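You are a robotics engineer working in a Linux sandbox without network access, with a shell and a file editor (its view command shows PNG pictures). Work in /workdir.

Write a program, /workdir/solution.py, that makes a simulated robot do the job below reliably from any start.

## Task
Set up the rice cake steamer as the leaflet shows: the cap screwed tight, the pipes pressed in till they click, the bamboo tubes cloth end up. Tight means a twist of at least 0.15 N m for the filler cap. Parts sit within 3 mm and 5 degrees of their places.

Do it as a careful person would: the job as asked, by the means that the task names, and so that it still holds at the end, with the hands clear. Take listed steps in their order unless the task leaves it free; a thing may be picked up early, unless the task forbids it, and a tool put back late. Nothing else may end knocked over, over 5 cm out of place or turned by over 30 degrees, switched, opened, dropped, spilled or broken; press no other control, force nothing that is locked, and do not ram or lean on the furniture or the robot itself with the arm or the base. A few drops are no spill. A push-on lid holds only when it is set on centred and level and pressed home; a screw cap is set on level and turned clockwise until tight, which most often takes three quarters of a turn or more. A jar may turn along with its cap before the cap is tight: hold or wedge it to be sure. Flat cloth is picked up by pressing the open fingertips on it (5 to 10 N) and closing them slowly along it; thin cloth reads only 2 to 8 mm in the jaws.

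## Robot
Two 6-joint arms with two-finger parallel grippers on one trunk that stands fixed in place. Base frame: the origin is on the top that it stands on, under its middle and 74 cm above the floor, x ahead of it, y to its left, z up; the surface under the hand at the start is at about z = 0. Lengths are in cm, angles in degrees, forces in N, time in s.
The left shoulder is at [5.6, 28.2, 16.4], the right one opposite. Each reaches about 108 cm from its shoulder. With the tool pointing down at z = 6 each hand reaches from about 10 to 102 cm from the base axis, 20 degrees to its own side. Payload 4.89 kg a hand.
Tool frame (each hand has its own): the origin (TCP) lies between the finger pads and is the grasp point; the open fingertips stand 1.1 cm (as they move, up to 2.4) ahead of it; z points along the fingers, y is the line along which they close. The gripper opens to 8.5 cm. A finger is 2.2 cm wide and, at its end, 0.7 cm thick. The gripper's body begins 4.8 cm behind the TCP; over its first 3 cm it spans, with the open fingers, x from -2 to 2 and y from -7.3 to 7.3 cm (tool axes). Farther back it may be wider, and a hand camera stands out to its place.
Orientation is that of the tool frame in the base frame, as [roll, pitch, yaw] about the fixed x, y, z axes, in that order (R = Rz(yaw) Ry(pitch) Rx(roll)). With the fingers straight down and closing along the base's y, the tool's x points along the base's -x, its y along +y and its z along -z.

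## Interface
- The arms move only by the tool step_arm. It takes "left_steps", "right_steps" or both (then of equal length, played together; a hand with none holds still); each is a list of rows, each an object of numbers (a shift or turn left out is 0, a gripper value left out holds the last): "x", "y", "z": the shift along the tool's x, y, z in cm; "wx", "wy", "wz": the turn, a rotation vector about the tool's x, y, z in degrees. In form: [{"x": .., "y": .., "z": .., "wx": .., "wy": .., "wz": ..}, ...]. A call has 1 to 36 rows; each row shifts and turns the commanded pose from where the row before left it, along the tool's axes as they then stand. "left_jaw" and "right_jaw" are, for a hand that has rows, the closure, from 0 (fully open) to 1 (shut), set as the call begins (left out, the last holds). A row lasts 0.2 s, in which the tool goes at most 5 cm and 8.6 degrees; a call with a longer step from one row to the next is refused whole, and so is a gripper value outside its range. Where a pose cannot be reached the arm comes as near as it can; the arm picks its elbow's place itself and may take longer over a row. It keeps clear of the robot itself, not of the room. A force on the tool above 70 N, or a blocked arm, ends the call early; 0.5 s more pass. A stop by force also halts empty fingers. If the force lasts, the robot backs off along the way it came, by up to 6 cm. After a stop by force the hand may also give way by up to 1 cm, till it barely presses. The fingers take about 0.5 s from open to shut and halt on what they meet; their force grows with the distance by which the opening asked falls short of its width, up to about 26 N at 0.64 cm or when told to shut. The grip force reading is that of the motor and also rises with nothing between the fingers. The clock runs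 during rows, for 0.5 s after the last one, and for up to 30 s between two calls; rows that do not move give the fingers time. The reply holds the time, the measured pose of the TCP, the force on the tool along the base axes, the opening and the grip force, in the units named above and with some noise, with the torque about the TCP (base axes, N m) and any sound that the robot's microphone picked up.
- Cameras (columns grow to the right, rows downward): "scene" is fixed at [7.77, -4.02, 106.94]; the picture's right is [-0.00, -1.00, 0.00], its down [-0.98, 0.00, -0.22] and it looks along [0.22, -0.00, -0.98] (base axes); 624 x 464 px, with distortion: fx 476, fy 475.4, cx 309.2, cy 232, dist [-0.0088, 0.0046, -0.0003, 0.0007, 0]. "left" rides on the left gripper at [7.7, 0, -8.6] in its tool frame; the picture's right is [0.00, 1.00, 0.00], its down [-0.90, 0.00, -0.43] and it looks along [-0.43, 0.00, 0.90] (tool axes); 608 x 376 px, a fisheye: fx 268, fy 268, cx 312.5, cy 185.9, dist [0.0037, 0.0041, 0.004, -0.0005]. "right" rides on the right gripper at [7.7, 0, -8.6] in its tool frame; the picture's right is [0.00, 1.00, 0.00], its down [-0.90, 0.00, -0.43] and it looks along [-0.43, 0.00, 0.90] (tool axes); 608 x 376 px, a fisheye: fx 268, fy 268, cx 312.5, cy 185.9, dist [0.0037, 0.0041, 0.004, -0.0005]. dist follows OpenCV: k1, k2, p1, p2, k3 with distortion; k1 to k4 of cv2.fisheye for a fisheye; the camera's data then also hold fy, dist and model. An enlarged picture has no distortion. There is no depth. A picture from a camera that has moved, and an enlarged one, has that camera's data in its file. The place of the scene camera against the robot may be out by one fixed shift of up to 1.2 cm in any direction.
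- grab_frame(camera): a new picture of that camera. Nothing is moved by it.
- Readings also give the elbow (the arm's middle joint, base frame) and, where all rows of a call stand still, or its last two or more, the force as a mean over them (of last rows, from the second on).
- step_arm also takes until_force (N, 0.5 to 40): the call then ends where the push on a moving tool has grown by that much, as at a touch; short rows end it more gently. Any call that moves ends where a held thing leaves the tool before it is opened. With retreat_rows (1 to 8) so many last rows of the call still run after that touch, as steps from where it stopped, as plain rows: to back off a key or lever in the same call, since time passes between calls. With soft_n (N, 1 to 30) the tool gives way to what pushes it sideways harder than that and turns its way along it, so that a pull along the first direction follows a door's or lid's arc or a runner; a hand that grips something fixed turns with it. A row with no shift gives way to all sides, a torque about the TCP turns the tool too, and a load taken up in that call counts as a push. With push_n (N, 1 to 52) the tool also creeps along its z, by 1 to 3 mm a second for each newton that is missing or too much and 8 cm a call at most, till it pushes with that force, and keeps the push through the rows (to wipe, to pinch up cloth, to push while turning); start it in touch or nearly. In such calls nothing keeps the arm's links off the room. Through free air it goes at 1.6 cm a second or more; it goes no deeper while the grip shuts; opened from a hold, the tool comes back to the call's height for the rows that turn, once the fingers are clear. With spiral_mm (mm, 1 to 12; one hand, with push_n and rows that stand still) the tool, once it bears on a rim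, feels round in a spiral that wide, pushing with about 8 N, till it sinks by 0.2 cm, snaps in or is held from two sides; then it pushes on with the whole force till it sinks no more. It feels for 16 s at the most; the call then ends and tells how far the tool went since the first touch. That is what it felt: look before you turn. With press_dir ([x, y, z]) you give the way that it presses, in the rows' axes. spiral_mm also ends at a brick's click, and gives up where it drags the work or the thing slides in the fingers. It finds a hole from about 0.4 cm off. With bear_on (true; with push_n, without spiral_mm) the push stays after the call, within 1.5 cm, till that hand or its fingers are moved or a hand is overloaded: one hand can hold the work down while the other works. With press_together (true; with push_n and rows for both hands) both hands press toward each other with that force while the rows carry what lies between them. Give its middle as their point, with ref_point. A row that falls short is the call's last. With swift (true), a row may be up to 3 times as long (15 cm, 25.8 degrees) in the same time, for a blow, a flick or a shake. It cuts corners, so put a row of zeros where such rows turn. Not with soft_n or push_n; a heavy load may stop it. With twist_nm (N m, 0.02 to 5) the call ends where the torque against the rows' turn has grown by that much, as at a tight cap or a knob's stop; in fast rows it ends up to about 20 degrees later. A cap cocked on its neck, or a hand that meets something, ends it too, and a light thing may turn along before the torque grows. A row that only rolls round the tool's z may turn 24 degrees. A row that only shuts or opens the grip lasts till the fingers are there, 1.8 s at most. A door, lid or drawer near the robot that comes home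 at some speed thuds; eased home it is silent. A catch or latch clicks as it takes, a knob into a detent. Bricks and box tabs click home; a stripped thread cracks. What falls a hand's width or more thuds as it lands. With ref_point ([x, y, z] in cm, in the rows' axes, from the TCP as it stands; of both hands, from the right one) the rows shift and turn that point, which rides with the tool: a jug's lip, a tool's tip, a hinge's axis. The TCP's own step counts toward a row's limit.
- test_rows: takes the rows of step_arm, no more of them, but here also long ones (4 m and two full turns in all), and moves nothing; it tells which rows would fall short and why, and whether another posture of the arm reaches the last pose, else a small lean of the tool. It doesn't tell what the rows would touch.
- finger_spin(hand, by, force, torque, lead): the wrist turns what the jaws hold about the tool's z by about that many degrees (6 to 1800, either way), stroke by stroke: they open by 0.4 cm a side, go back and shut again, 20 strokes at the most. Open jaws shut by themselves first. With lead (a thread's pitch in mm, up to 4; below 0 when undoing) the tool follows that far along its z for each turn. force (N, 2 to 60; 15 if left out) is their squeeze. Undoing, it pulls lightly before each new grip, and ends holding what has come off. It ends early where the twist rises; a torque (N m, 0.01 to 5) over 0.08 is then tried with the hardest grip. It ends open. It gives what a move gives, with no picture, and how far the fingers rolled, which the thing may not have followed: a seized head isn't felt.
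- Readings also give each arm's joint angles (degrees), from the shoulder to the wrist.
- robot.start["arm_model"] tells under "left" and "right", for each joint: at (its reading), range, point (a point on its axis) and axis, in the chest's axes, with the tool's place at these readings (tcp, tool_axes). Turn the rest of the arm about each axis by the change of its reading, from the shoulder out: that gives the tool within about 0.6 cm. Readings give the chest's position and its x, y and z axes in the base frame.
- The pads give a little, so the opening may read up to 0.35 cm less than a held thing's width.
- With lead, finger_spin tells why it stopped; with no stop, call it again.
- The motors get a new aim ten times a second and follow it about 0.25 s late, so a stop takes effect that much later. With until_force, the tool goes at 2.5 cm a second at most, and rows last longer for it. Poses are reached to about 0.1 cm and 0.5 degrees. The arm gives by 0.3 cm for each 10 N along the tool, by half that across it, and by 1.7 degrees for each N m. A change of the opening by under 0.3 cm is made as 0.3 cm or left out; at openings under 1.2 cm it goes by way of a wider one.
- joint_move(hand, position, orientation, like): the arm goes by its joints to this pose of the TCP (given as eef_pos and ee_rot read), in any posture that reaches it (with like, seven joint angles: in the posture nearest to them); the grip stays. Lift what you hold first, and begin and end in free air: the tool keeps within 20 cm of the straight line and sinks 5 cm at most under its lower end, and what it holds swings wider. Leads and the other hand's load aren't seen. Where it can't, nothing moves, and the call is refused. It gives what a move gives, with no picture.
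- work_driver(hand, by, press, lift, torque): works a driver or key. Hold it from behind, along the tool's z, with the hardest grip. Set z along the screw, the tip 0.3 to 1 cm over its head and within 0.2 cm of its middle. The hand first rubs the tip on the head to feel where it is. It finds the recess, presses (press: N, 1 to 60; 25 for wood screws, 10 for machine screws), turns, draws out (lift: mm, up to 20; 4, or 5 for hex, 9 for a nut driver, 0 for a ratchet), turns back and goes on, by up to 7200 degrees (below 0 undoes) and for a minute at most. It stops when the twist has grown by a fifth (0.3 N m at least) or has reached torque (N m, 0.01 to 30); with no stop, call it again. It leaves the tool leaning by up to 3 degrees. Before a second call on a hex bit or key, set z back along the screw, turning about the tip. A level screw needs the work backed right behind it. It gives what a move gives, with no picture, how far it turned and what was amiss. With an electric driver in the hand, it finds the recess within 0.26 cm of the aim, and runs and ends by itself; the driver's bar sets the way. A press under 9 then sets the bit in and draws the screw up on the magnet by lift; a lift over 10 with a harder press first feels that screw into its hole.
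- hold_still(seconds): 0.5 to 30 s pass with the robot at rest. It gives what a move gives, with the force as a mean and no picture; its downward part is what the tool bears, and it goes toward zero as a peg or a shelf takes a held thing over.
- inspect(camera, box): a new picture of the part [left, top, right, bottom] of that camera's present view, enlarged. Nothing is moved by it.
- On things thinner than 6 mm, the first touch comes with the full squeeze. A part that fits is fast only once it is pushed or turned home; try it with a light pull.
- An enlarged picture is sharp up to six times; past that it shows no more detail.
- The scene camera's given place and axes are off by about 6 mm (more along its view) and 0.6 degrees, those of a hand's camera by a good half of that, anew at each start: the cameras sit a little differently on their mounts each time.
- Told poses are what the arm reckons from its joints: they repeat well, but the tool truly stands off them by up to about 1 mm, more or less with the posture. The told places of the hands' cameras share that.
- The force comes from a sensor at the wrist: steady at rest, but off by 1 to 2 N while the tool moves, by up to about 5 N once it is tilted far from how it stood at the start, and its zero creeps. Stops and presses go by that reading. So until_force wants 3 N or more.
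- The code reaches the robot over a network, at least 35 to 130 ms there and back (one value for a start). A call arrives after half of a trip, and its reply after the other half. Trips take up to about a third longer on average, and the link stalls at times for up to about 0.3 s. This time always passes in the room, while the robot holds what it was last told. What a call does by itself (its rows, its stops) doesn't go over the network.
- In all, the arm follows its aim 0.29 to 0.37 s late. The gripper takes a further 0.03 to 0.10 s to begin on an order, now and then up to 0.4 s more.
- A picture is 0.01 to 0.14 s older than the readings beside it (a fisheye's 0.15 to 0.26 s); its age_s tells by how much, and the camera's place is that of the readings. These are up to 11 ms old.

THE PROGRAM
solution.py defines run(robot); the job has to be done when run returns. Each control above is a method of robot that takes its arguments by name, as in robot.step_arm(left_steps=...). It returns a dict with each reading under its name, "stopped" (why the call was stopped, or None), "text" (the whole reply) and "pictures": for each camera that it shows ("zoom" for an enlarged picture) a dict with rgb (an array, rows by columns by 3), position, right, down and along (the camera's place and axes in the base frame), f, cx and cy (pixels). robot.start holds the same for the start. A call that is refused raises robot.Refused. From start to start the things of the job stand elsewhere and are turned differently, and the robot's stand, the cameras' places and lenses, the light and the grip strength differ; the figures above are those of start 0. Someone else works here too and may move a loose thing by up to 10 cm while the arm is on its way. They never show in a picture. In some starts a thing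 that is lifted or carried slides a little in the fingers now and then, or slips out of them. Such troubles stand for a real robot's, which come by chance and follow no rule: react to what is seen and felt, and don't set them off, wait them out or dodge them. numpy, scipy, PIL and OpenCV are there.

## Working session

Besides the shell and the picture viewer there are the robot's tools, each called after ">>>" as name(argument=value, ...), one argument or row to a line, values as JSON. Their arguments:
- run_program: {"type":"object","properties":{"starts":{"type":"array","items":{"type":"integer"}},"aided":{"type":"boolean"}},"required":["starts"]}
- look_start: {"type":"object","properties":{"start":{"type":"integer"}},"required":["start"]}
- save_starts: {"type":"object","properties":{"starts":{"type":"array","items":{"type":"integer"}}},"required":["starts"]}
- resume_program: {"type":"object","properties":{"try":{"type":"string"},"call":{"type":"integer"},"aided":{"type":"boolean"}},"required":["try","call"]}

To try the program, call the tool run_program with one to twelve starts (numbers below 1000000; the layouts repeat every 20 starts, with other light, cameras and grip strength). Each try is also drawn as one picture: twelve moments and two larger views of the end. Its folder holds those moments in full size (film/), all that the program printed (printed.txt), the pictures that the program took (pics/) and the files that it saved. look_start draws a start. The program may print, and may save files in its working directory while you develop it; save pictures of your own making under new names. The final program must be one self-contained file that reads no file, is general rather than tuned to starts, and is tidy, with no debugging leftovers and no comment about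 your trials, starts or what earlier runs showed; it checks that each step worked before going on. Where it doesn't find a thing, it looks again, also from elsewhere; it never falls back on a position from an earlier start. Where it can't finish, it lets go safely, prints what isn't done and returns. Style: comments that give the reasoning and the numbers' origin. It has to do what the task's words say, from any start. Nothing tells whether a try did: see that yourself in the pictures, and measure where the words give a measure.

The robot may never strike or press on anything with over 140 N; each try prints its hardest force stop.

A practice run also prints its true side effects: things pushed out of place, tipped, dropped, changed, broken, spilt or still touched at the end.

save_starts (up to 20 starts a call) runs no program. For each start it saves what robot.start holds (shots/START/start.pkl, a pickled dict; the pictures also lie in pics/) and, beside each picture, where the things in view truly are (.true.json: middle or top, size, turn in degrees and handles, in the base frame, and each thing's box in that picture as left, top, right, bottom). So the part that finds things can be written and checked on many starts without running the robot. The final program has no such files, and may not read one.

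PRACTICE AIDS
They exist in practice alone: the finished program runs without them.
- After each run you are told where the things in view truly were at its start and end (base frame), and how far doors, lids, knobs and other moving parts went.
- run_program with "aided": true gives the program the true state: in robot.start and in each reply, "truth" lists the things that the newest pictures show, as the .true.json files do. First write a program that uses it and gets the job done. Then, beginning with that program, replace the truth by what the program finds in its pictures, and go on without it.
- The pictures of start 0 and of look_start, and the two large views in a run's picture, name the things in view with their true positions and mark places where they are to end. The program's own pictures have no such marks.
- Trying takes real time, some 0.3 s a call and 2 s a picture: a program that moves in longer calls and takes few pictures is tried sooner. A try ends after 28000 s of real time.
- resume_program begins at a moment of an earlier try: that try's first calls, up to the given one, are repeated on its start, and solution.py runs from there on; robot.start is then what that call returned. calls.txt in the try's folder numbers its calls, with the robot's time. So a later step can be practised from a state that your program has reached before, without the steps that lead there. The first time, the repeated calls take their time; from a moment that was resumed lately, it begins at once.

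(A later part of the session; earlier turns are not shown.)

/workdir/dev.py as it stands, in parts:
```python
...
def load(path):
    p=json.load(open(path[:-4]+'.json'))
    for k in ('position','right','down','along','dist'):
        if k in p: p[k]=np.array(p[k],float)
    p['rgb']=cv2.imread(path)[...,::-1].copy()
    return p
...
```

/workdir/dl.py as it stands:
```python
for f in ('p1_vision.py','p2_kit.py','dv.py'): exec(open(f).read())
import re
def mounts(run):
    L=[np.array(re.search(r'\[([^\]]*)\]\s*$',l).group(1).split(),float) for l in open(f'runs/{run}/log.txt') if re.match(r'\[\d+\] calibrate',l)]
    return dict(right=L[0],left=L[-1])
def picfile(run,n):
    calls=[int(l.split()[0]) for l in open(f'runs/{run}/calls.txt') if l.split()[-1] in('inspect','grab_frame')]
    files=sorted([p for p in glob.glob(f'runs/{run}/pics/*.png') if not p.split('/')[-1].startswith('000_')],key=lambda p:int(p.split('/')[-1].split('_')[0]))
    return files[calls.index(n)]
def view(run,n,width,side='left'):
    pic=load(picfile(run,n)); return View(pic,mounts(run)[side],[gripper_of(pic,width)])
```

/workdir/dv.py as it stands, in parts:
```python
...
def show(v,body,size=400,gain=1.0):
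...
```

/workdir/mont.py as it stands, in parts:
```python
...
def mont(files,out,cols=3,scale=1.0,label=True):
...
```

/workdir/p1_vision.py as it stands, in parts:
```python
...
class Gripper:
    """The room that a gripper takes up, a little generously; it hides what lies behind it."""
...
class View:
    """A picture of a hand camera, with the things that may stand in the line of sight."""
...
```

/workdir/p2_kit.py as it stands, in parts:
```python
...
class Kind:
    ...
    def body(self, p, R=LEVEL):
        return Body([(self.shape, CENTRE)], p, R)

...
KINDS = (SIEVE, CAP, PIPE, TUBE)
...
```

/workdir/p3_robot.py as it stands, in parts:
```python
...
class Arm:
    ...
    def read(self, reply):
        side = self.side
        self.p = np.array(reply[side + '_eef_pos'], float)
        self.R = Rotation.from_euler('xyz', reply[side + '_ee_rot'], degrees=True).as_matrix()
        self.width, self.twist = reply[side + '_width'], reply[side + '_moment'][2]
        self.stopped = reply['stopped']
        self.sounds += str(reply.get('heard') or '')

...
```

```bash
cd /workdir; for s in 0 22 33 25; do echo == $s; grep -E "examine|TROUBLE in install" runs/015_start$s/log.txt | cut -c1-170; done; grep -E "twist|push_n': 12" runs/015_start{0,22,33,25}/log.txt | sed -E 's/.*start([0-9]+).*l ([0-9]+) .*\] \[.*, ([-0-9.]+)\] F.*Mz ([-0-9.]+).*/\1:\2:\3:\4/' | tr '\n' ' '
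```

```text
== 0
[50] examine sieve miss [ 0.04  0.03 -0.02] p [28.26 -9.43  8.88] tilt 0.4 sc 0.53 sieve err [ 0.07 -0.03 -0.02] ttilt 0 tfoot 8.9 tyaw -100.0
[140] examine cap miss [-0.24  0.06  0.16] p [28.48 -9.62 10.06] tilt 1.2 sc 0.34 cap err [-0.19  0.06  0.14] ttilt 0 tfoot 9.9 tyaw 116.0
[169] examine pipe miss [ 0.02  0.26 -0.08] p [34.73 -9.73  8.49] tilt 1.0 sc 0.73 pipe err [ 0.07 -0.04 -0.16] ttilt 0 tfoot 8.6 tyaw -102.0
[194] TROUBLE in install the pipe would not line up
[209] TROUBLE in install the pipe did not go in
[234] examine pipe miss [0.26 0.14 0.16] p [26.01 -4.24  8.72] tilt 1.9 sc 0.26 pipe err [0.23 0.14 0.07] ttilt 0 tfoot 8.6 tyaw -168.0
[234] TROUBLE in install the pipe does not sit right
[239] examine pipe miss [-0.01  0.04 -0.04] p [25.8  -4.2   8.54] tilt 0.3 sc 0.73 pipe err [ 0.11  0.19 -0.11] ttilt 0 tfoot 8.6 tyaw -168.0
[251] TROUBLE in install the pipe did not go in
[259] examine pipe miss [ 0.25 -0.06 -0.16] p [26.04 -4.25  8.43] tilt 1.0 sc 0.25 pipe err [ 0.31  0.09 -0.23] ttilt 0 tfoot 8.6 tyaw -168.0
[275] TROUBLE in install the left hand fell short of [26. -4. 15.]
[281] TROUBLE in install the left hand fell short of [26. -4. 15.]
== 22
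[50] examine sieve miss [ 0.   -0.02 -0.03] p [36.16  1.83  8.85] tilt 0.6 sc 0.55 sieve err [-0.02 -0.07 -0.05] ttilt 0 tfoot 8.9 tyaw -100.0
[113] examine cap miss [ 0.05  0.   -0.1 ] p [36.22  1.81  9.83] tilt 0.6 sc 0.51 cap err [-0.1  -0.1  -0.09] ttilt 0 tfoot 9.9 tyaw 165.0
[143] examine pipe miss [ 0.02  0.32 -0.07] p [42.15  1.46  8.53] tilt 1.1 sc 0.73 pipe err [ 0.   -0.04 -0.12] ttilt 0 tfoot 8.6 tyaw -103.0
[143] TROUBLE in install the pipe does not sit right
[148] examine pipe miss [ 0.03 -0.27  0.05] p [42.14  1.16  8.65] tilt 1.0 sc 0.28 pipe err [-0.05 -0.29  0.  ] ttilt 0 tfoot 8.6 tyaw -103.0
[164] TROUBLE in install the left hand fell short of [42.  1. 15.]
[170] TROUBLE in install the left hand fell short of [42.  1. 15.]
[176] TROUBLE in install the left hand fell short of [42.  1. 15.]
[182] TROUBLE in install the left hand fell short of [42.  1. 15.]
[188] TROUBLE in install the left hand fell short of [42.  1. 15.]
== 33
[50] examine sieve miss [ 0.01  0.01 -0.03] p [30.3  -7.39  8.85] tilt 0.5 sc 0.53 sieve err [ 0.12 -0.   -0.05] ttilt 0 tfoot 8.9 tyaw -101.0
[115] TROUBLE in examine the boiler was not where it had been
[115] TROUBLE in install the boiler was not where it had been
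[120] examine cap miss [ 0.03  0.   -0.14] p [30.28 -7.49  9.74] tilt 0.2 sc 0.55 cap err [-0.02 -0.09 -0.18] ttilt 0 tfoot 9.9 tyaw 164.0
[146] TROUBLE in examine the boiler was not where it had been
[146] TROUBLE in install the boiler was not where it had been
[151] examine cap miss [ 0.03  0.01 -0.1 ] p [30.29 -7.5   9.77] tilt 0.2 sc 0.55 cap err [-0.01 -0.   -0.15] ttilt 0 tfoot 9.9 tyaw 160.0
[173] examine cap miss [ 0.03  0.   -0.06] p [30.45 -7.48  9.84] tilt 1.2 sc 0.51 cap err [ 0.02 -0.09 -0.08] ttilt 0 tfoot 9.9 tyaw 158.0
[203] examine pipe miss [ 0.03  0.02 -0.07] p [36.41 -7.9   8.52] tilt 1.1 sc 0.74 pipe err [ 0.06 -0.01 -0.13] ttilt 0 tfoot 8.6 tyaw -105.0
[227] TROUBLE in install the pipe did not go in
[241] TROUBLE in install the pipe did not go in
[264] examine pipe miss [-0.02 -0.1  -0.16] p [27.8  -2.18  8.39] tilt 2.4 sc 0.40 pipe err [ 0.1  -0.17 -0.26] ttilt 0 tfoot 8.6 tyaw -165.0
[294] examine pipe miss [ 0.02  0.04 -0.1 ] p [ 27.04 -12.38   8.49] tilt 0.9 sc 0.68 pipe err [ 0.07  0.05 -0.16] ttilt 0 tfoot 8.6 tyaw -46.0
[330] examine tube miss [-0.07  0.08  0.14] p [27.75 -1.99 10.27] tilt 0.2 sc 0.59 tube err [ 0.05 -0.02  0.14] ttilt 0 tfoot 10.1 tyaw 167.0
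[368] examine tube miss [ 0.01 -0.04  0.18] p [36.39 -7.88 10.25] tilt 0.3 sc 0.62 tube err [0.01 0.02 0.12] ttilt 0 tfoot 10.1 tyaw -93.0
[403] TROUBLE in install no loose tube is to be seen
[440] TROUBLE in install no loose tube is to be seen
[477] TROUBLE in install no loose tube is to be seen
[514] TROUBLE in install no loose tube is to be seen
[551] TROUBLE in install no loose tube is to be seen
[588] TROUBLE in install no loose tube is to be seen
== 25
[52] examine sieve miss [ 0.02  0.04 -0.03] p [35.75  2.27  8.88] tilt 0.4 sc 0.52 sieve err [ 0.06 -0.04 -0.02] ttilt 0 tfoot 8.9 tyaw -98.0
[109] examine cap miss [ 0.04  0.   -0.08] p [35.73  2.32  9.86] tilt 1.2 sc 0.53 cap err [-0.   -0.   -0.07] ttilt 0 tfoot 9.9 tyaw 166.0
[141] examine pipe miss [-0.03  0.1  -0.06] p [41.67  2.49  8.57] tilt 1.0 sc 0.75 pipe err [ 0.01 -0.02 -0.08] ttilt 0 tfoot 8.6 tyaw -97.0
[177] examine pipe miss [ 0.21 -0.01 -0.17] p [32.8   7.54  8.41] tilt 0.2 sc 0.28 pipe err [ 0.19 -0.07 -0.24] ttilt 0 tfoot 8.6 tyaw -160.0
[177] TROUBLE in install the pipe does not sit right
[182] examine pipe miss [-0.    0.07 -0.13] p [32.53  7.65  8.47] tilt 0.2 sc 0.76 pipe err [-0.07  0.04 -0.18] ttilt 0 tfoot 8.6 tyaw -160.0
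[200] examine pipe miss [0.22 0.1  0.06] p [32.72  7.6   8.63] tilt 1.4 sc 0.18 pipe err [ 0.23  0.16 -0.02] ttilt 0 tfoot 8.6 tyaw -160.0
[200] TROUBLE in install the pipe does not sit right
[205] examine pipe miss [ 0.    0.07 -0.1 ] p [32.49  7.57  8.51] tilt 0.2 sc 0.75 pipe err [-0.01  0.06 -0.14] ttilt 0 tfoot 8.6 tyaw -160.0
[222] examine pipe miss [ 0.16  0.   -0.07] p [32.7   7.51  8.51] tilt 0.2 sc 0.29 pipe err [ 0.21 -0.08 -0.14] ttilt 0 tfoot 8.6 tyaw -160.0
[222] TROUBLE in install the pipe does not sit right
[227] examine pipe miss [ 0.01  0.07 -0.11] p [32.49  7.61  8.49] tilt 0.2 sc 0.76 pipe err [-0.01  0.   -0.16] ttilt 0 tfoot 8.6 tyaw -160.0
[245] examine pipe miss [ 0.21  0.07 -0.15] p [32.68  7.56  8.43] tilt 0.6 sc 0.26 pipe err [ 0.18 -0.07 -0.22] ttilt 0 tfoot 8.6 tyaw -160.0
[245] TROUBLE in install the pipe does not sit right
[250] examine pipe miss [-0.01  0.06 -0.03] p [32.46  7.61  8.58] tilt 0.3 sc 0.75 pipe err [-0.03  0.   -0.07] ttilt 0 tfoot 8.6 tyaw -160.0
[267] examine pipe miss [ 0.   -0.08 -0.12] p [32.54  7.42  8.45] tilt 2.0 sc 0.39 pipe err [ 0.13 -0.15 -0.2 ] ttilt 0 tfoot 8.6 tyaw -160.0
[296] examine pipe miss [ 0.03  0.04 -0.11] p [32.71 -2.78  8.48] tilt 0.7 sc 0.67 pipe err [ 0.04  0.03 -0.17] ttilt 0 tfoot 8.6 tyaw -37.0
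[332] examine tube miss [-0.01  0.11  0.15] p [32.55  7.75 10.24] tilt 0.6 sc 0.62 tube err [0.06 0.09 0.12] ttilt 0 tfoot 10.1 tyaw -126.0
[373] examine tube miss [-0.1   0.06  0.16] p [41.53  2.7  10.23] tilt 0.5 sc 0.63 tube err [-0.03  0.09  0.11] ttilt 0 tfoot 10.1 tyaw -110.0
[417] examine tube miss [-0.1  -0.09  0.14] p [32.68 -2.86 10.23] tilt 0.5 sc 0.66 tube err [0.01 0.08 0.1 ] ttilt 0 tfoot 10.1 tyaw -22.0
0:25:-113.2:0.05 0:5:-116.5:0.06 0:5:-120.0:0.06 0:5:-123.1:0.01 0:5:-126.5:0.07 0:5:-129.6:0.06 0:5:-132.9:0.05 0:5:-136.1:0.08 0:5:-139.0:0.09 0:5:-142.2:0.02 0:5:-145.2:0.07 0:5:-148.1:0.07 0:5:-151.2:0.03 0:5:-154.0:0.07 0:25:65.5:0.02 0:25:64.9:0.04 0:25:65.2:0.04 0:25:65.1:0.01 0:25:-175.0:-0.1 0:5:-177.0:0.14 0:5:-179.8:0.14 0:5:177.3:0.16 0:5:174.2:0.23 0:5:171.3:0.25 0:5:168.3:0.22 0:5:165.5:0.21 0:5:162.4:0.31 0:5:159.4:0.21 0:5:156.4:0.3 22:25:65.1:0.03 22:25:65.2:0.03 22:25:65.4:0.03 22:25:65.2:0.04 22:25:-175.4:-0.13 22:5:-178.0:0.14 22:5:179.0:0.15 22:5:176.1:0.15 22:5:173.2:0.21 22:5:170.1:0.24 22:5:167.3:0.22 22:5:164.2:0.26 22:5:161.1:0.29 22:5:158.1:0.17 22:5:155.7:0.42 33:25:65.2:0.04 33:25:65.0:0.02 33:25:65.1:0.02 33:25:65.3:0.03 33:25:-174.9:-0.13 33:5:-177.0:0.11 33:5:179.8:0.14 33:5:177.0:0.21 33:5:174.0:0.18 33:5:171.0:0.27 33:5:168.1:0.27 33:5:165.1:0.26 33:5:162.2:0.26 33:5:159.0:0.15 33:5:156.1:0.31 33:5:153.7:0.54 33:25:-95.7:-0.27 33:5:-97.7:0.28 33:5:-99.9:0.65 33:5:-102.8:0.69 33:25:-96.3:-0.27 33:5:-98.2:0.21 33:5:-100.7:0.54 33:5:-103.6:0.67 25:25:65.2:0.04 25:25:65.1:0.04 25:25:65.1:0.04 25:25:65.0:0.04 25:25:-177.9:-0.15 25:5:-180.0:0.18 25:5:177.1:0.2 25:5:174.0:0.21 25:5:171.1:0.29 25:5:168.1:0.19 25:5:165.3:0.26 25:5:162.4:0.4 
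```

```bash
cd /workdir; cat >> dl.py <<'EOF'
KN={k.name:k for k in KINDS}
def recs(run): 
    R=json.load(open(f'runs/{run}/rec.json'))
    for r in R: r['run']=run
    return R
def rview(r):
    return View(load(picfile(r['run'],r['n'])),np.array(r['mount']),[Gripper(np.array(r['gp']),np.array(r['gR']),r['gw'])])
def rbody(r):
    b=KN[r['kind']].body(r['p'],r['R']); b.score=r['score']; return b
EOF
cat > t.py <<'EOF'
exec(open('dl.py').read())
ims=[]
for run in ('015_start22','015_start25','015_start0'):
    R=[r for r in recs(run) if r['kind']=='pipe']
    for c,k in (('examine',2),('look_at_held',1),('pin_down',1)):
        for r in ([r for r in R if r['caller']==c][-k:] if c!='pin_down' else [r for r in R if r['caller']==c][2:3]): ims.append(show(rview(r),rbody(r),370,1.2))
mont(ims,'view/a.png',4)
EOF
python3 t.py
```

```text
(no output)
```

View /workdir/view/a.png

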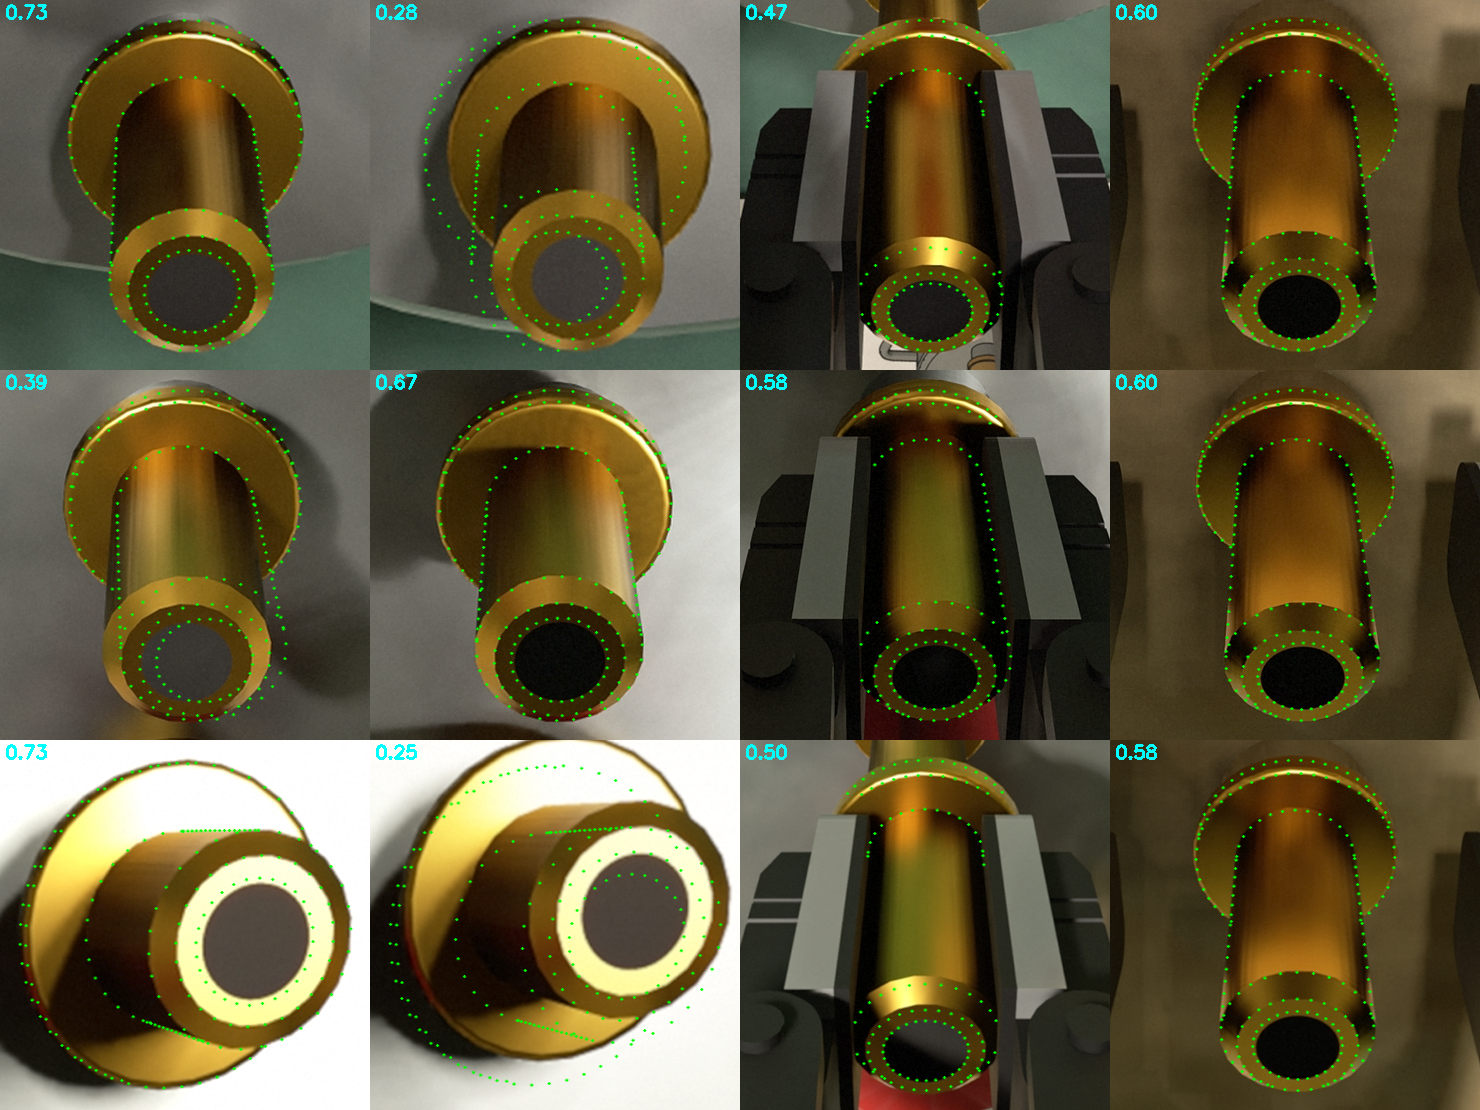

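```bash
cd /workdir; for s in 0 22 33 25; do echo == $s; grep -E "fit [23]" runs/015_start$s/log.txt | sed -E 's/^\[([0-9]+)\].* sc ([0-9.]+) err \[(.*)\] yawerr ([-0-9.]+).*/\1:\2:\4/' | tr '\n' ' '; echo; done
cat > t.py <<'EOF'
exec(open('dl.py').read())
mont([picfile(r,n) for r,n in (('015_start33',115),('015_start22',143),('015_start25',177),('015_start25',160),('015_start33',227),('015_start0',194))],'view/a.png',3,0.8)
EOF
python3 t.py; grep -n -B3 -A12 "^\[36[9]\]" runs/015_start33/log.txt | cut -c1-170 | tail -12
```

```text
== 0
12:0.66:-0.2 23:0.64:-0.8 39:0.55:-1.0 45:0.62:-1.0 50:0.59:-0.9 66:0.23:3.4 73:0.28:-0.9 140:0.46:-1.1 156:0.55:-1.0 162:0.44:-1.0 169:0.21:-3.1 185:0.42:-1.2 188:0.26:-5.1 191:0.43:-1.2 194:0.26:-5.1 200:0.28:-5.7 206:0.27:-10.1 209:0.37:-7.7 217:0.28:-6.1 224:0.27:-8.8 227:0.40:-3.2 234:0.48:-0.5 239:0.66:-0.5 251:0.38:-3.8 259:0.66:-0.5 
== 22
12:0.66:-0.1 23:0.64:-0.6 39:0.55:-0.6 45:0.64:-0.6 50:0.60:-0.6 66:0.59:-0.7 72:0.44:-0.6 113:0.47:-0.5 129:0.57:-0.5 136:0.50:-0.5 143:0.44:-3.3 148:0.56:-0.6 
== 33
12:0.64:0.3 23:0.64:0.1 39:0.57:-0.0 45:0.60:0.0 50:0.59:0.1 67:0.58:0.0 73:0.55:0.2 111:0.43:0.0 120:0.18:0.0 132:0.48:3.6 142:0.27:3.9 151:0.19:-0.4 163:0.45:-0.4 173:0.45:0.0 190:0.55:0.0 196:0.51:0.0 203:0.49:-0.1 219:0.45:-0.1 227:0.37:-4.2 235:0.25:-4.9 241:0.39:-0.0 249:0.45:0.0 257:0.41:-2.0 264:0.49:-0.5 280:0.51:0.0 287:0.49:0.0 294:0.50:-0.2 319:0.49:0.4 325:0.59:0.1 330:0.47:0.2 354:0.58:0.2 363:0.58:0.5 368:0.59:0.4 
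== 25
12:0.66:-0.2 23:0.64:0.0 39:0.55:-0.0 47:0.64:0.1 52:0.60:0.1 68:0.59:-0.0 74:0.52:0.1 109:0.44:-0.4 125:0.58:-0.4 134:0.45:-0.4 141:0.26:-1.0 157:0.29:-4.4 160:0.26:-4.1 167:0.27:-5.4 170:0.38:-2.4 177:0.49:-0.2 182:0.66:-0.0 195:0.47:-2.6 200:0.49:-0.1 205:0.65:0.3 217:0.42:-2.2 222:0.51:-0.1 227:0.66:0.1 240:0.43:-2.2 245:0.49:0.2 250:0.65:0.2 262:0.44:-1.9 267:0.51:-0.1 283:0.55:0.3 289:0.48:0.5 296:0.53:0.0 321:0.53:0.1 327:0.60:-0.0 332:0.50:0.0 361:0.61:-0.0 368:0.60:-0.1 373:0.59:-0.1 403:0.57:-0.0 412:0.60:0.1 417:0.50:0.0 
532-[371]   fit 1 from sc 0.64 p [ 31.62 -31.6    0.35] tilt 0.2 sc 0.68 tube err [-0.06  0.11 -0.07] ttilt 0 tfoot 0.4 tyaw -89.0
533-[371] surface 0.0
534-[372]   fit 1 from sc 0.37 p [28.58 12.35  0.42] tilt 0.1 sc 0.23 tube err [ 0.87 14.36 -9.71] ttilt 0 tfoot 10.1 tyaw 167.0
535-[373]   fit 1 from sc 0.33 p [28.32  7.24  0.43] tilt 0.7 sc 0.24 tube err [ 0.56  9.28 -9.7 ] ttilt 0 tfoot 10.1 tyaw 167.0
536-[374]   fit 1 from sc 0.31 p [41.33  3.83  0.4 ] tilt 0.5 sc 0.22 tube err [ 4.88 11.74 -9.73] ttilt 0 tfoot 10.1 tyaw -93.0
537-[375]   fit 1 from sc 0.28 p [39.22 -0.46  0.39] tilt 0.1 sc 0.18 tube err [ 2.82  7.43 -9.74] ttilt 0 tfoot 10.1 tyaw -93.0
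538-[376]    step r 10 {'right_jaw': 0.0} [35.03, -19.99, 33.07] [-179.9, 0.1, 179.8] F [-0.1, -0.1, 0.3] Mz 0.0 w 8.51 0.1 
539-[378]   fit 1 from sc 0.66 p [ 31.68 -31.65   0.4 ] tilt 0.2 sc 0.61 tube err [ 0.    0.04 -0.02] ttilt 0 tfoot 0.4 tyaw -89.0
540-[378] surface 0.0
541-[379]   fit 1 from sc 0.29 p [27.58  1.67  0.39] tilt 0.2 sc 0.19 tube err [-0.1   3.66 -9.74] ttilt 0 tfoot 10.1 tyaw 167.0
542-[380]   fit 1 from sc 0.15 p [56.67  6.9   0.41] tilt 0.5 sc 0.09 tube err [20.32 14.77 -9.71] ttilt 0 tfoot 10.1 tyaw -93.0
543-[381]   fit 1 from sc 0.11 p [51.04  3.55  0.39] tilt 0.2 sc 0.05 tube err [14.64 11.42 -9.74] ttilt 0 tfoot 10.1 tyaw -93.0
```

```bash
cd /workdir && ls && cat mk.sh && cat p1_vision.py
```

```text
__pycache__
anom.py
base_lib.py
col.py
data.py
dev.py
devtail.py
dl.py
dv.py
ex1.py
ex2.py
ex3.py
ex4.py
ex5.py
ex6.py
geo.py
geo2.py
geo3.py
m0.npy
mk.sh
mont.py
mounts.pkl
p1_vision.py
p2_kit.py
p3_robot.py
pics
runs
shots
solution.py
start0
t.py
t_find.py
view
vis.py
#!/bin/bash
cd /workdir; cat p1_vision.py p2_kit.py p3_robot.py devtail.py "$@" > solution.py; python3 -c "import ast;ast.parse(open('solution.py').read())" && python3 -m pyflakes solution.py 2>/dev/null | head
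import cv2
import numpy as np
from scipy import ndimage
from scipy.optimize import least_squares
from scipy.spatial.transform import Rotation

UP = np.array([0.0, 0.0, 1.0])
LEVEL = np.eye(3)


def turn(degrees):
    """The matrix of a rotation vector."""
    return Rotation.from_rotvec(degrees, degrees=True).as_matrix()


def turn_between(start, end):
    """The rotation vector that takes one orientation to another, in the first one's axes."""
    return Rotation.from_matrix(start.T @ end).as_rotvec(degrees=True)


def swing(a, b):
    """The least rotation that lays the unit vector a along b."""
    axis = np.cross(a, b)
    sine = np.linalg.norm(axis)
    return turn(axis / max(sine, 1e-9) * np.degrees(np.arctan2(sine, a @ b)))


def heading(degrees):
    """The level unit vector that points this way."""
    return turn(degrees * UP)[:, 0]


def bearing(vector):
    return np.degrees(np.arctan2(vector[1], vector[0]))


def wrap(degrees, period=360):
    return (degrees + period / 2) % period - period / 2


def at_height(point, z):
    return np.array([point[0], point[1], z], float)


def apart(a, b):
    """The distance between two points as seen from above."""
    return np.hypot(a[0] - b[0], a[1] - b[1])


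def grid(reach, step):
    """Level shifts that cover a disc."""
    line = np.arange(-round(reach / step), round(reach / step) + 1) * step
    shifts = np.array([(x, y, 0) for x in line for y in line])
    return shifts[np.linalg.norm(shifts, axis=1) <= reach + step / 2]


# ---------------------------------------------------------------------------------------------
# Shapes. Everything in the kit is round, so a list of (radius, height) corners describes it.

class Shape:
    """A turned piece. Each corner of its outside and its bore draws a rim in a picture, unless it
    is listed as plain; marks are rims that only colour draws."""

    def __init__(self, outer, bore=(), marks=(), plain=()):
        self.outer = np.array(outer, float)
        self.bore = np.array(bore, float).reshape(-1, 2)
        self.rims = [corner for corner in [*outer, *bore, *marks] if corner not in plain]
        self.radius = self.outer[:, 0].max()
        self.height = self.outer[-1, 1]

    def contains(self, pts):
        """Which points lie in the material; a thin skin is spared so no edge hides itself."""
        r, z = np.hypot(pts[..., 0], pts[..., 1]), pts[..., 2]
        inside = r < np.interp(z, self.outer[:, 1], self.outer[:, 0], left=0, right=0) - 0.015
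        if len(self.bore):
            inside &= r > np.interp(z, self.bore[:, 1], self.bore[:, 0], left=-1, right=-1) + 0.015
        return inside

    def edges(self, eye):
        """Points and tangents of the rims, and of the walls' outlines as seen from the eye."""
        pts, tangents = [], []
        for r, z in self.rims:
            a = np.linspace(0, 2 * np.pi, int(np.clip(36 * r, 28, 110)), endpoint=False)
            pts.append(np.c_[r * np.cos(a), r * np.sin(a), np.full_like(a, z)])
            tangents.append(np.c_[-np.sin(a), np.cos(a), 0 * a])
        away = np.hypot(eye[0], eye[1])
        for (r, z0), (r1, z1) in zip(self.outer, self.outer[1:]):
            if r == r1 and z1 - z0 > 0.5 and away > 2 * r:
                z = np.arange(z0 + 0.1, z1 - 0.05, max(0.17, (z1 - z0) / 16))
                for side in (-1, 1):
                    foot = r * heading(bearing(eye) + side * np.degrees(np.arccos(r / away)))
                    pts.append(foot + z[:, None] * UP)
                    tangents.append(np.tile(UP, (len(z), 1)))
        return np.vstack(pts), np.vstack(tangents)


class Body:
    """Shapes with parallel axes, each at its offset, placed at p and turned by R."""

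    def __init__(self, pieces, p, R=LEVEL):
        self.pieces, self.p, self.R = pieces, np.array(p, float), np.array(R, float)
        self.score = 0.0

    def moved(self, shift=0, R=LEVEL):
        return Body(self.pieces, self.p + shift, R @ self.R)

    def point(self, height):
        return self.p + height * self.R[:, 2]

    def tilt(self):
        return np.degrees(np.arccos(np.clip(self.R[2, 2], -1, 1)))

    def contains(self, pts):
        local = (pts - self.p) @ self.R
        return np.any([shape.contains(local - offset) for shape, offset in self.pieces], 0)

    def edges(self, eye):
        local = (eye - self.p) @ self.R
        found = [(*shape.edges(local - offset), offset) for shape, offset in self.pieces]
        pts = np.vstack([pts + offset for pts, _, offset in found])
        return pts @ self.R.T + self.p, np.vstack([t for _, t, _ in found]) @ self.R.T


class Gripper:
    """The room that a gripper takes up, a little generously; it hides what lies behind it."""

    def __init__(self, p, R, width):
        self.p, self.R, self.width = p, R, width

    def contains(self, pts):
        x, y, z = np.moveaxis((pts - self.p) @ self.R, -1, 0)
        x, y = np.abs(x), np.abs(y) - self.width / 2
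        # The pads are 2.2 wide and reach from 1.4 behind the TCP to 2.4 ahead of it; behind them
        # the linkage widens toward the body, which begins 4.8 back.
        pads = (x < 1.15) & (z < 2.4) & (y > 0) & (y < 0.8)
        links = (x < np.where(z > -1.2, 1.2, 2.1)) & (z < 1.7) & (y > 0) & (y < 2.2 - 0.45 * z)
        fingers = pads | links
        return (z > -16) & (fingers | (z < -4.5) & (x < 3) & (y < 7.5 - self.width / 2))


# ---------------------------------------------------------------------------------------------
# Pictures

class View:
    """A picture of a hand camera, with the things that may stand in the line of sight."""

    SIGHT_STEPS = np.geomspace(0.08, 25, 60)

    def __init__(self, picture, mount, screens=()):
        self.rgb, self.f = picture['rgb'], picture['f']
        self.centre = np.array([picture['cx'], picture['cy']])
        self.fisheye = picture['dist'] if picture.get('model') == 'fisheye' else None
        self.told_eye = np.array(picture['position'], float)
        self.told_axes = np.array([picture[k] for k in ('right', 'down', 'along')], float)
        self.screens, self.tensors = list(screens), {}
        self.set_mount(mount)

    def set_mount(self, mount):
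        """Corrects the told pose by a shift and a turn, both in the camera's own axes."""
        self.eye = self.told_eye + mount[:3] @ self.told_axes
        self.axes = turn(mount[3:]) @ self.told_axes

    def project(self, pts):
        v = (pts - self.eye) @ self.axes.T
        if self.fisheye is None:
            return self.centre + self.f * v[..., :2] / np.maximum(v[..., 2:], 1e-3)
        r = np.maximum(np.linalg.norm(v[..., :2], axis=-1, keepdims=True), 1e-9)
        angle = np.minimum(np.arctan2(r, v[..., 2:]), 1.6)
        angle = angle * (1 + sum(k * angle ** (2 * i + 2) for i, k in enumerate(self.fisheye)))
        return self.centre + self.f * angle * v[..., :2] / r

    def scale(self, point):
        """Pixels to a centimetre at this point."""
        ray = point - self.eye
        return self.f / max(ray @ self.axes[2] if self.fisheye is None else np.linalg.norm(ray), 1)

    def shows(self, pts, screens=()):
        """Which points are in the picture with nothing known in front of them."""
        uv = self.project(pts)
        seen = ((uv > 3) & (uv < np.array(self.rgb.shape[1::-1]) - 4)).all(-1)
        rays = self.eye - pts
        length = np.linalg.norm(rays, axis=-1, keepdims=True)
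        steps = np.minimum(self.SIGHT_STEPS, length - 1) / length
        sight = pts[:, None] + rays[:, None] * steps[..., None]
        for screen in [*screens, *self.screens]:
            seen &= ~screen.contains(sight).any(1)
        return seen

    def outline(self, body):
        """The body's edges that this picture should show."""
        pts, tangents = body.edges(self.eye)
        seen = self.shows(pts, [body])
        return pts[seen], tangents[seen]

    @staticmethod
    def sample(image, uv):
        flat = uv.reshape(-1, 2).astype(np.float32)
        rows = np.resize(flat, (len(flat) // 1024 + 1, 1024, 2))     # remap takes no long lists
        values = cv2.remap(image, rows, None, cv2.INTER_LINEAR, borderValue=0)
        return values.reshape(-1, 3)[:len(flat)].reshape(*uv.shape[:-1], 3)

    def colours(self, pts):
        """Log colours: a shadow adds the same to all three, so their differences are the hue."""
        return np.log(self.sample(self.rgb.astype(np.float32), self.project(pts)) + 10)

    def contrast(self, uv, normal, blur):
        """How much the picture changes along these normals and across them. Taken from the log
        of all three colours, it is the same in light and shade and for either sign."""
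        blur = round(max(blur, 0.8) * 2) / 2
        if blur not in self.tensors:
            image = np.log(cv2.GaussianBlur(self.rgb.astype(np.float32), (0, 0), blur) + 20)
            gx, gy = (cv2.Sobel(image, cv2.CV_32F, *k, scale=blur / 8) for k in ((1, 0), (0, 1)))
            self.tensors[blur] = np.dstack([g.mean(2) for g in (gx * gx, gx * gy, gy * gy)])
        xx, xy, yy = np.moveaxis(self.sample(self.tensors[blur], uv), -1, 0)
        nx, ny = normal[..., 0], normal[..., 1]
        along = xx * nx * nx + 2 * xy * nx * ny + yy * ny * ny
        return np.sqrt(np.maximum(along, 0)), np.sqrt(np.maximum(xx + yy - along, 0))

    def normals(self, pts, tangents):
        uv = self.project(pts)
        step = self.project(pts + 0.01 * tangents) - uv
        return uv, step[..., ::-1] * [1, -1] / (np.linalg.norm(step, axis=-1, keepdims=True) + 1e-12)

    def support(self, pts, tangents, slack):
        """Near 1 where the picture has edges within slack of these, near 0 for chance."""
        blur = slack * self.scale(pts.reshape(-1, 3).mean(0))
        along, across = self.contrast(*self.normals(pts, tangents), blur)
        return ((along - across) / (along + across + FAINT)).mean(-1)

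    def nearest_edges(self, pts, tangents, reach):
        """For each point the best edge within reach across it: pixel, normal and weight."""
        uv, normal = self.normals(pts, tangents)
        span = max(reach * self.scale(pts.mean(0)), 1.5)
        s = np.linspace(-span, span, 21)
        along, across = self.contrast(uv[:, None] + s[:, None] * normal[:, None],
                                      normal[:, None], span / 5)
        strength = np.maximum(along - across, 0)
        peaks = (along[:, 1:-1] >= along[:, :-2]) & (along[:, 1:-1] > along[:, 2:])
        merit = peaks * np.sqrt(strength[:, 1:-1]) * np.exp(-(s[1:-1] / span) ** 2)
        i, k = np.arange(len(uv)), merit.argmax(1) + 1
        low, top, high = along[i, k - 1], along[i, k], along[i, k + 1]
        between = np.clip(0.5 * (low - high) / (low - 2 * top + high - 1e-9), -0.5, 0.5)
        weight = (merit.max(1) > 0) * strength[i, k] / (strength[i, k] + FAINT)
        return uv + (s[k] + between * (s[1] - s[0]))[:, None] * normal, normal, weight


FAINT = 0.02        # contrast of a step of 5 %, a few times the cameras' grain
FEW_POINTS = 25     # with fewer edge points in sight, a picture says nothing about a body


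def score(view, body):
    """How well the picture bears out a body at exactly this pose."""
    pts, tangents = view.outline(body)
    return view.support(pts, tangents, 0.03) if len(pts) >= FEW_POINTS else 0.0


def search(view, bodies, shifts, slack):
    """The best of these bodies at the best of these shifts."""
    best, top = bodies[0].moved(), 0.0
    for body in bodies:
        pts, tangents = view.outline(body)
        if len(pts) >= FEW_POINTS:
            every = len(pts) // 200 + 1
            scores = view.support(pts[::every] + shifts[:, None], tangents[::every], slack)
            if scores.max() > top:
                best, top = body.moved(shifts[scores.argmax()]), scores.max()
    best.score = top
    return best


def fit(views, body, play, axes=LEVEL, pivot=0.0, seeds=None, mount_play=None):
    """Draws a body onto the edges in the views. play is how far it may be expected to shift
    along the three axes and turn about them, at the height pivot. Seeds are first guesses, one
    to a view. With mount_play the camera's mount is found too. Returns body and mount."""
    play = np.r_[play, np.zeros(6) if mount_play is None else mount_play]
    free, centre = play > 0, body.point(pivot)

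    def unpack(x):
        full = np.zeros(12)
        full[free] = x * play[free]
        if mount_play is not None:
            for view in views:
                view.set_mount(full[6:])
        return axes @ full[:3], turn(axes @ full[3:6]), full[6:]

    def posed(x):
        shift, R, _ = unpack(x)
        return body.moved(shift + (R - LEVEL) @ (body.p - centre), R)

    def misses(x, matches):
        # An edge is good to 0.02 cm; as neighbours err alike, a picture counts as 40 points.
        shift, R, _ = unpack(x)
        out = [x]
        for view, arms, uv, normal, weight in matches:
            miss = ((view.project(arms @ R.T + centre + shift) - uv) * normal).sum(1)
            miss /= 0.02 * view.scale(centre)
            robust = np.sign(miss) * 1.5 * np.sqrt(np.log1p((miss / 1.5) ** 2))
            out.append(robust * weight * np.sqrt(40 / len(miss)))
        return np.concatenate(out)

    x = np.zeros(free.sum())
    guesses = seeds or [body] * len(views)
    for reach in (0.2, 0.14, 0.1, 0.07):
        matches = []
        for view, guess in zip(views, guesses):
            pts, tangents = view.outline(guess)
            if len(pts) >= FEW_POINTS:
                arms = (pts - guess.p) @ guess.R @ body.R.T + body.p - centre
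                matches.append((view, arms, *view.nearest_edges(pts, tangents, reach)))
        x = least_squares(misses, x, args=(matches,), xtol=1e-4, ftol=1e-4).x
        guesses = [posed(x)] * len(views)
    found = posed(x)
    found.score = np.mean([score(view, found) for view in views])
    return found, unpack(x)[2]
```

```bash
cd /workdir && cat p2_kit.py
```

```text
# ---------------------------------------------------------------------------------------------
# The kit, as measured from close pictures.

LID_Z, NECK_Z, SOCKET_Z, SOCKET_RING = 8.6, 10.9, 9.7, 6.0
LID = Shape([(9.0, 0), (9.0, 0.3), (9.15, 7.8), (8.73, LID_Z)], plain=[(9.0, 0), (9.0, 0.3)])
NECK = Shape([(1.59, LID_Z), (1.59, 10.8)], [(1.27, LID_Z), (1.27, 10.8)], plain=[(1.27, LID_Z)])
SOCKET = Shape([(1.1, LID_Z), (1.1, SOCKET_Z)], [(0.65, LID_Z), (0.72, SOCKET_Z)],
               plain=[(0.65, LID_Z)])
CENTRE = np.zeros(3)
SOCKETS = [SOCKET_RING * heading(a) for a in (0, 120, 240)]
BARE_BOILER = [(LID, CENTRE), (NECK, CENTRE)] + [(SOCKET, offset) for offset in SOCKETS]
TRAY_Z = 0.4


class Kind:
    """A kind of part. Heights on the part count from its foot.
    hue: ranges of log(red/green) and log(blue/green) of its coloured stretch, which lies at mark;
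    grip: the height of the TCP on it, and width: what the jaws then read;
    entry, seat: the z of its foot where it meets the boiler's side of the joint, and when home."""

    def __init__(self, name, shape, hue, mark, grip, width, entry, seat):
        self.name, self.shape, self.hue, self.mark = name, shape, np.array(hue), mark
        self.grip, self.width, self.entry, self.seat = grip, width, entry, seat

    def body(self, p, R=LEVEL):
        return Body([(self.shape, CENTRE)], p, R)

    def coloured(self, colours):
        hue = colours[..., [0, 2]] - colours[..., [1]]
        return ((hue > self.hue[:, 0]) & (hue < self.hue[:, 1])).all(-1)


SIEVE = Kind('sieve', Shape([(1.0, 0), (1.2, 0.22), (1.2, 1.999), (1.54, 2.0), (1.54, 2.2), (0.6, 2.201), (0.6, 3.3), (0.5, 3.4)],
                            plain=[(1.0, 0), (1.2, 1.999)]),
             hue=[(-0.17, 0.2), (-0.22, 0.2)], mark=2.2, grip=4.7, width=1.2, entry=NECK_Z, seat=8.9)
CAP = Kind('cap', Shape([(2.05, 0), (2.05, 2.75), (1.97, 3.35)]),
           hue=[(0.45, 3), (-0.4, 0.4)], mark=2.8, grip=2.9, width=4.05, entry=12.3, seat=9.9)
PIPE = Kind('pipe', Shape([(0.6, 0), (0.6, 1.1), (1.43, 1.101), (1.43, 1.5), (0.85, 1.501), (0.85, 4.9), (0.66, 5.1)],
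                          marks=[(0.49, 5.1)], plain=[(0.6, 0), (0.6, 1.1)]),
            hue=[(0.15, 0.9), (-3, -0.55)], mark=2.4, grip=4.1, width=1.7, entry=SOCKET_Z, seat=8.6)
TUBE = Kind('tube', Shape([(1.35, 0), (1.35, 5.7), (1.57, 5.9), (1.57, 10.8), (1.35, 11.0), (1.35, 11.95)],
                          [(0.92, 0), (0.92, 12.0)], plain=[(0.92, 0), (1.35, 5.7)]),
            hue=[(0.08, 1.2), (0.12, 1.5)], mark=9.0, grip=9.5, width=3.1, entry=13.7, seat=10.1)
KINDS = (SIEVE, CAP, PIPE, TUBE)


# ---------------------------------------------------------------------------------------------
# Finding things

TABLE = np.stack(np.meshgrid(np.arange(8, 60, 0.3), np.arange(-70, 70, 0.3), [2.5], indexing='ij'), -1)[:, :, 0]


def patches(view, kind):
    """Directions from the eye in which a patch of this kind's colour stands out from what is
    round it, the most striking first."""
    colours = view.colours(TABLE)
    around = cv2.medianBlur((colours * 45).astype(np.uint8), 27) / 45
    change = colours - around
    shade = change.mean(-1)
    striking = np.linalg.norm(change - shade[..., None], axis=-1) + 0.15 * np.maximum(shade, 0)
    weight = ndimage.gaussian_filter(np.minimum(striking, 0.2) * kind.coloured(colours), 3)
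    peaks = (weight == ndimage.maximum_filter(weight, 9)) & (weight > 0.015)
    return TABLE[peaks][np.argsort(-weight[peaks])] - view.eye


def guesses(view, kind):
    """Poses at which parts of this kind may stand, the likeliest first."""
    found = []
    for ray in patches(view, kind)[:40]:
        mark = view.eye + ray * (TRAY_Z + kind.mark - view.eye[2]) / ray[2]
        found.append(search(view, [kind.body(at_height(mark, TRAY_Z))], grid(1.6, 0.2), 0.15))
    found.sort(key=lambda body: -body.score)
    return [b for i, b in enumerate(found) if all(apart(b.p, a.p) > 2 for a in found[:i])]


def surface(view, kind, body):
    """The share of the part's coloured stretch that shows its colour."""
    heights = kind.mark + np.linspace(-0.5, 0.5, 5)
    return kind.coloured(view.colours(np.array([body.point(h) for h in heights]))).mean()


def pin_down(view, guess, reach):
    """A standing part near the guess, fitted in a close picture."""
    rough = search(view, [guess], grid(reach, 0.12), 0.1)
    return fit([view], rough, (0.3, 0.3, 0.08, 0.5, 0.5, 0))[0]


def pin_down_boiler(views, guess, reach, turns):
    """The boiler near the guess, shifted by up to reach and turned by one of the turns."""
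    rough = search(views[0], [guess.moved(R=turn(a * UP)) for a in turns], grid(reach, 0.15), 0.1)
    return fit(views, rough, (0.3, 0.3, 0.1, 0.2, 0.2, 1.5), pivot=LID_Z)[0]
```

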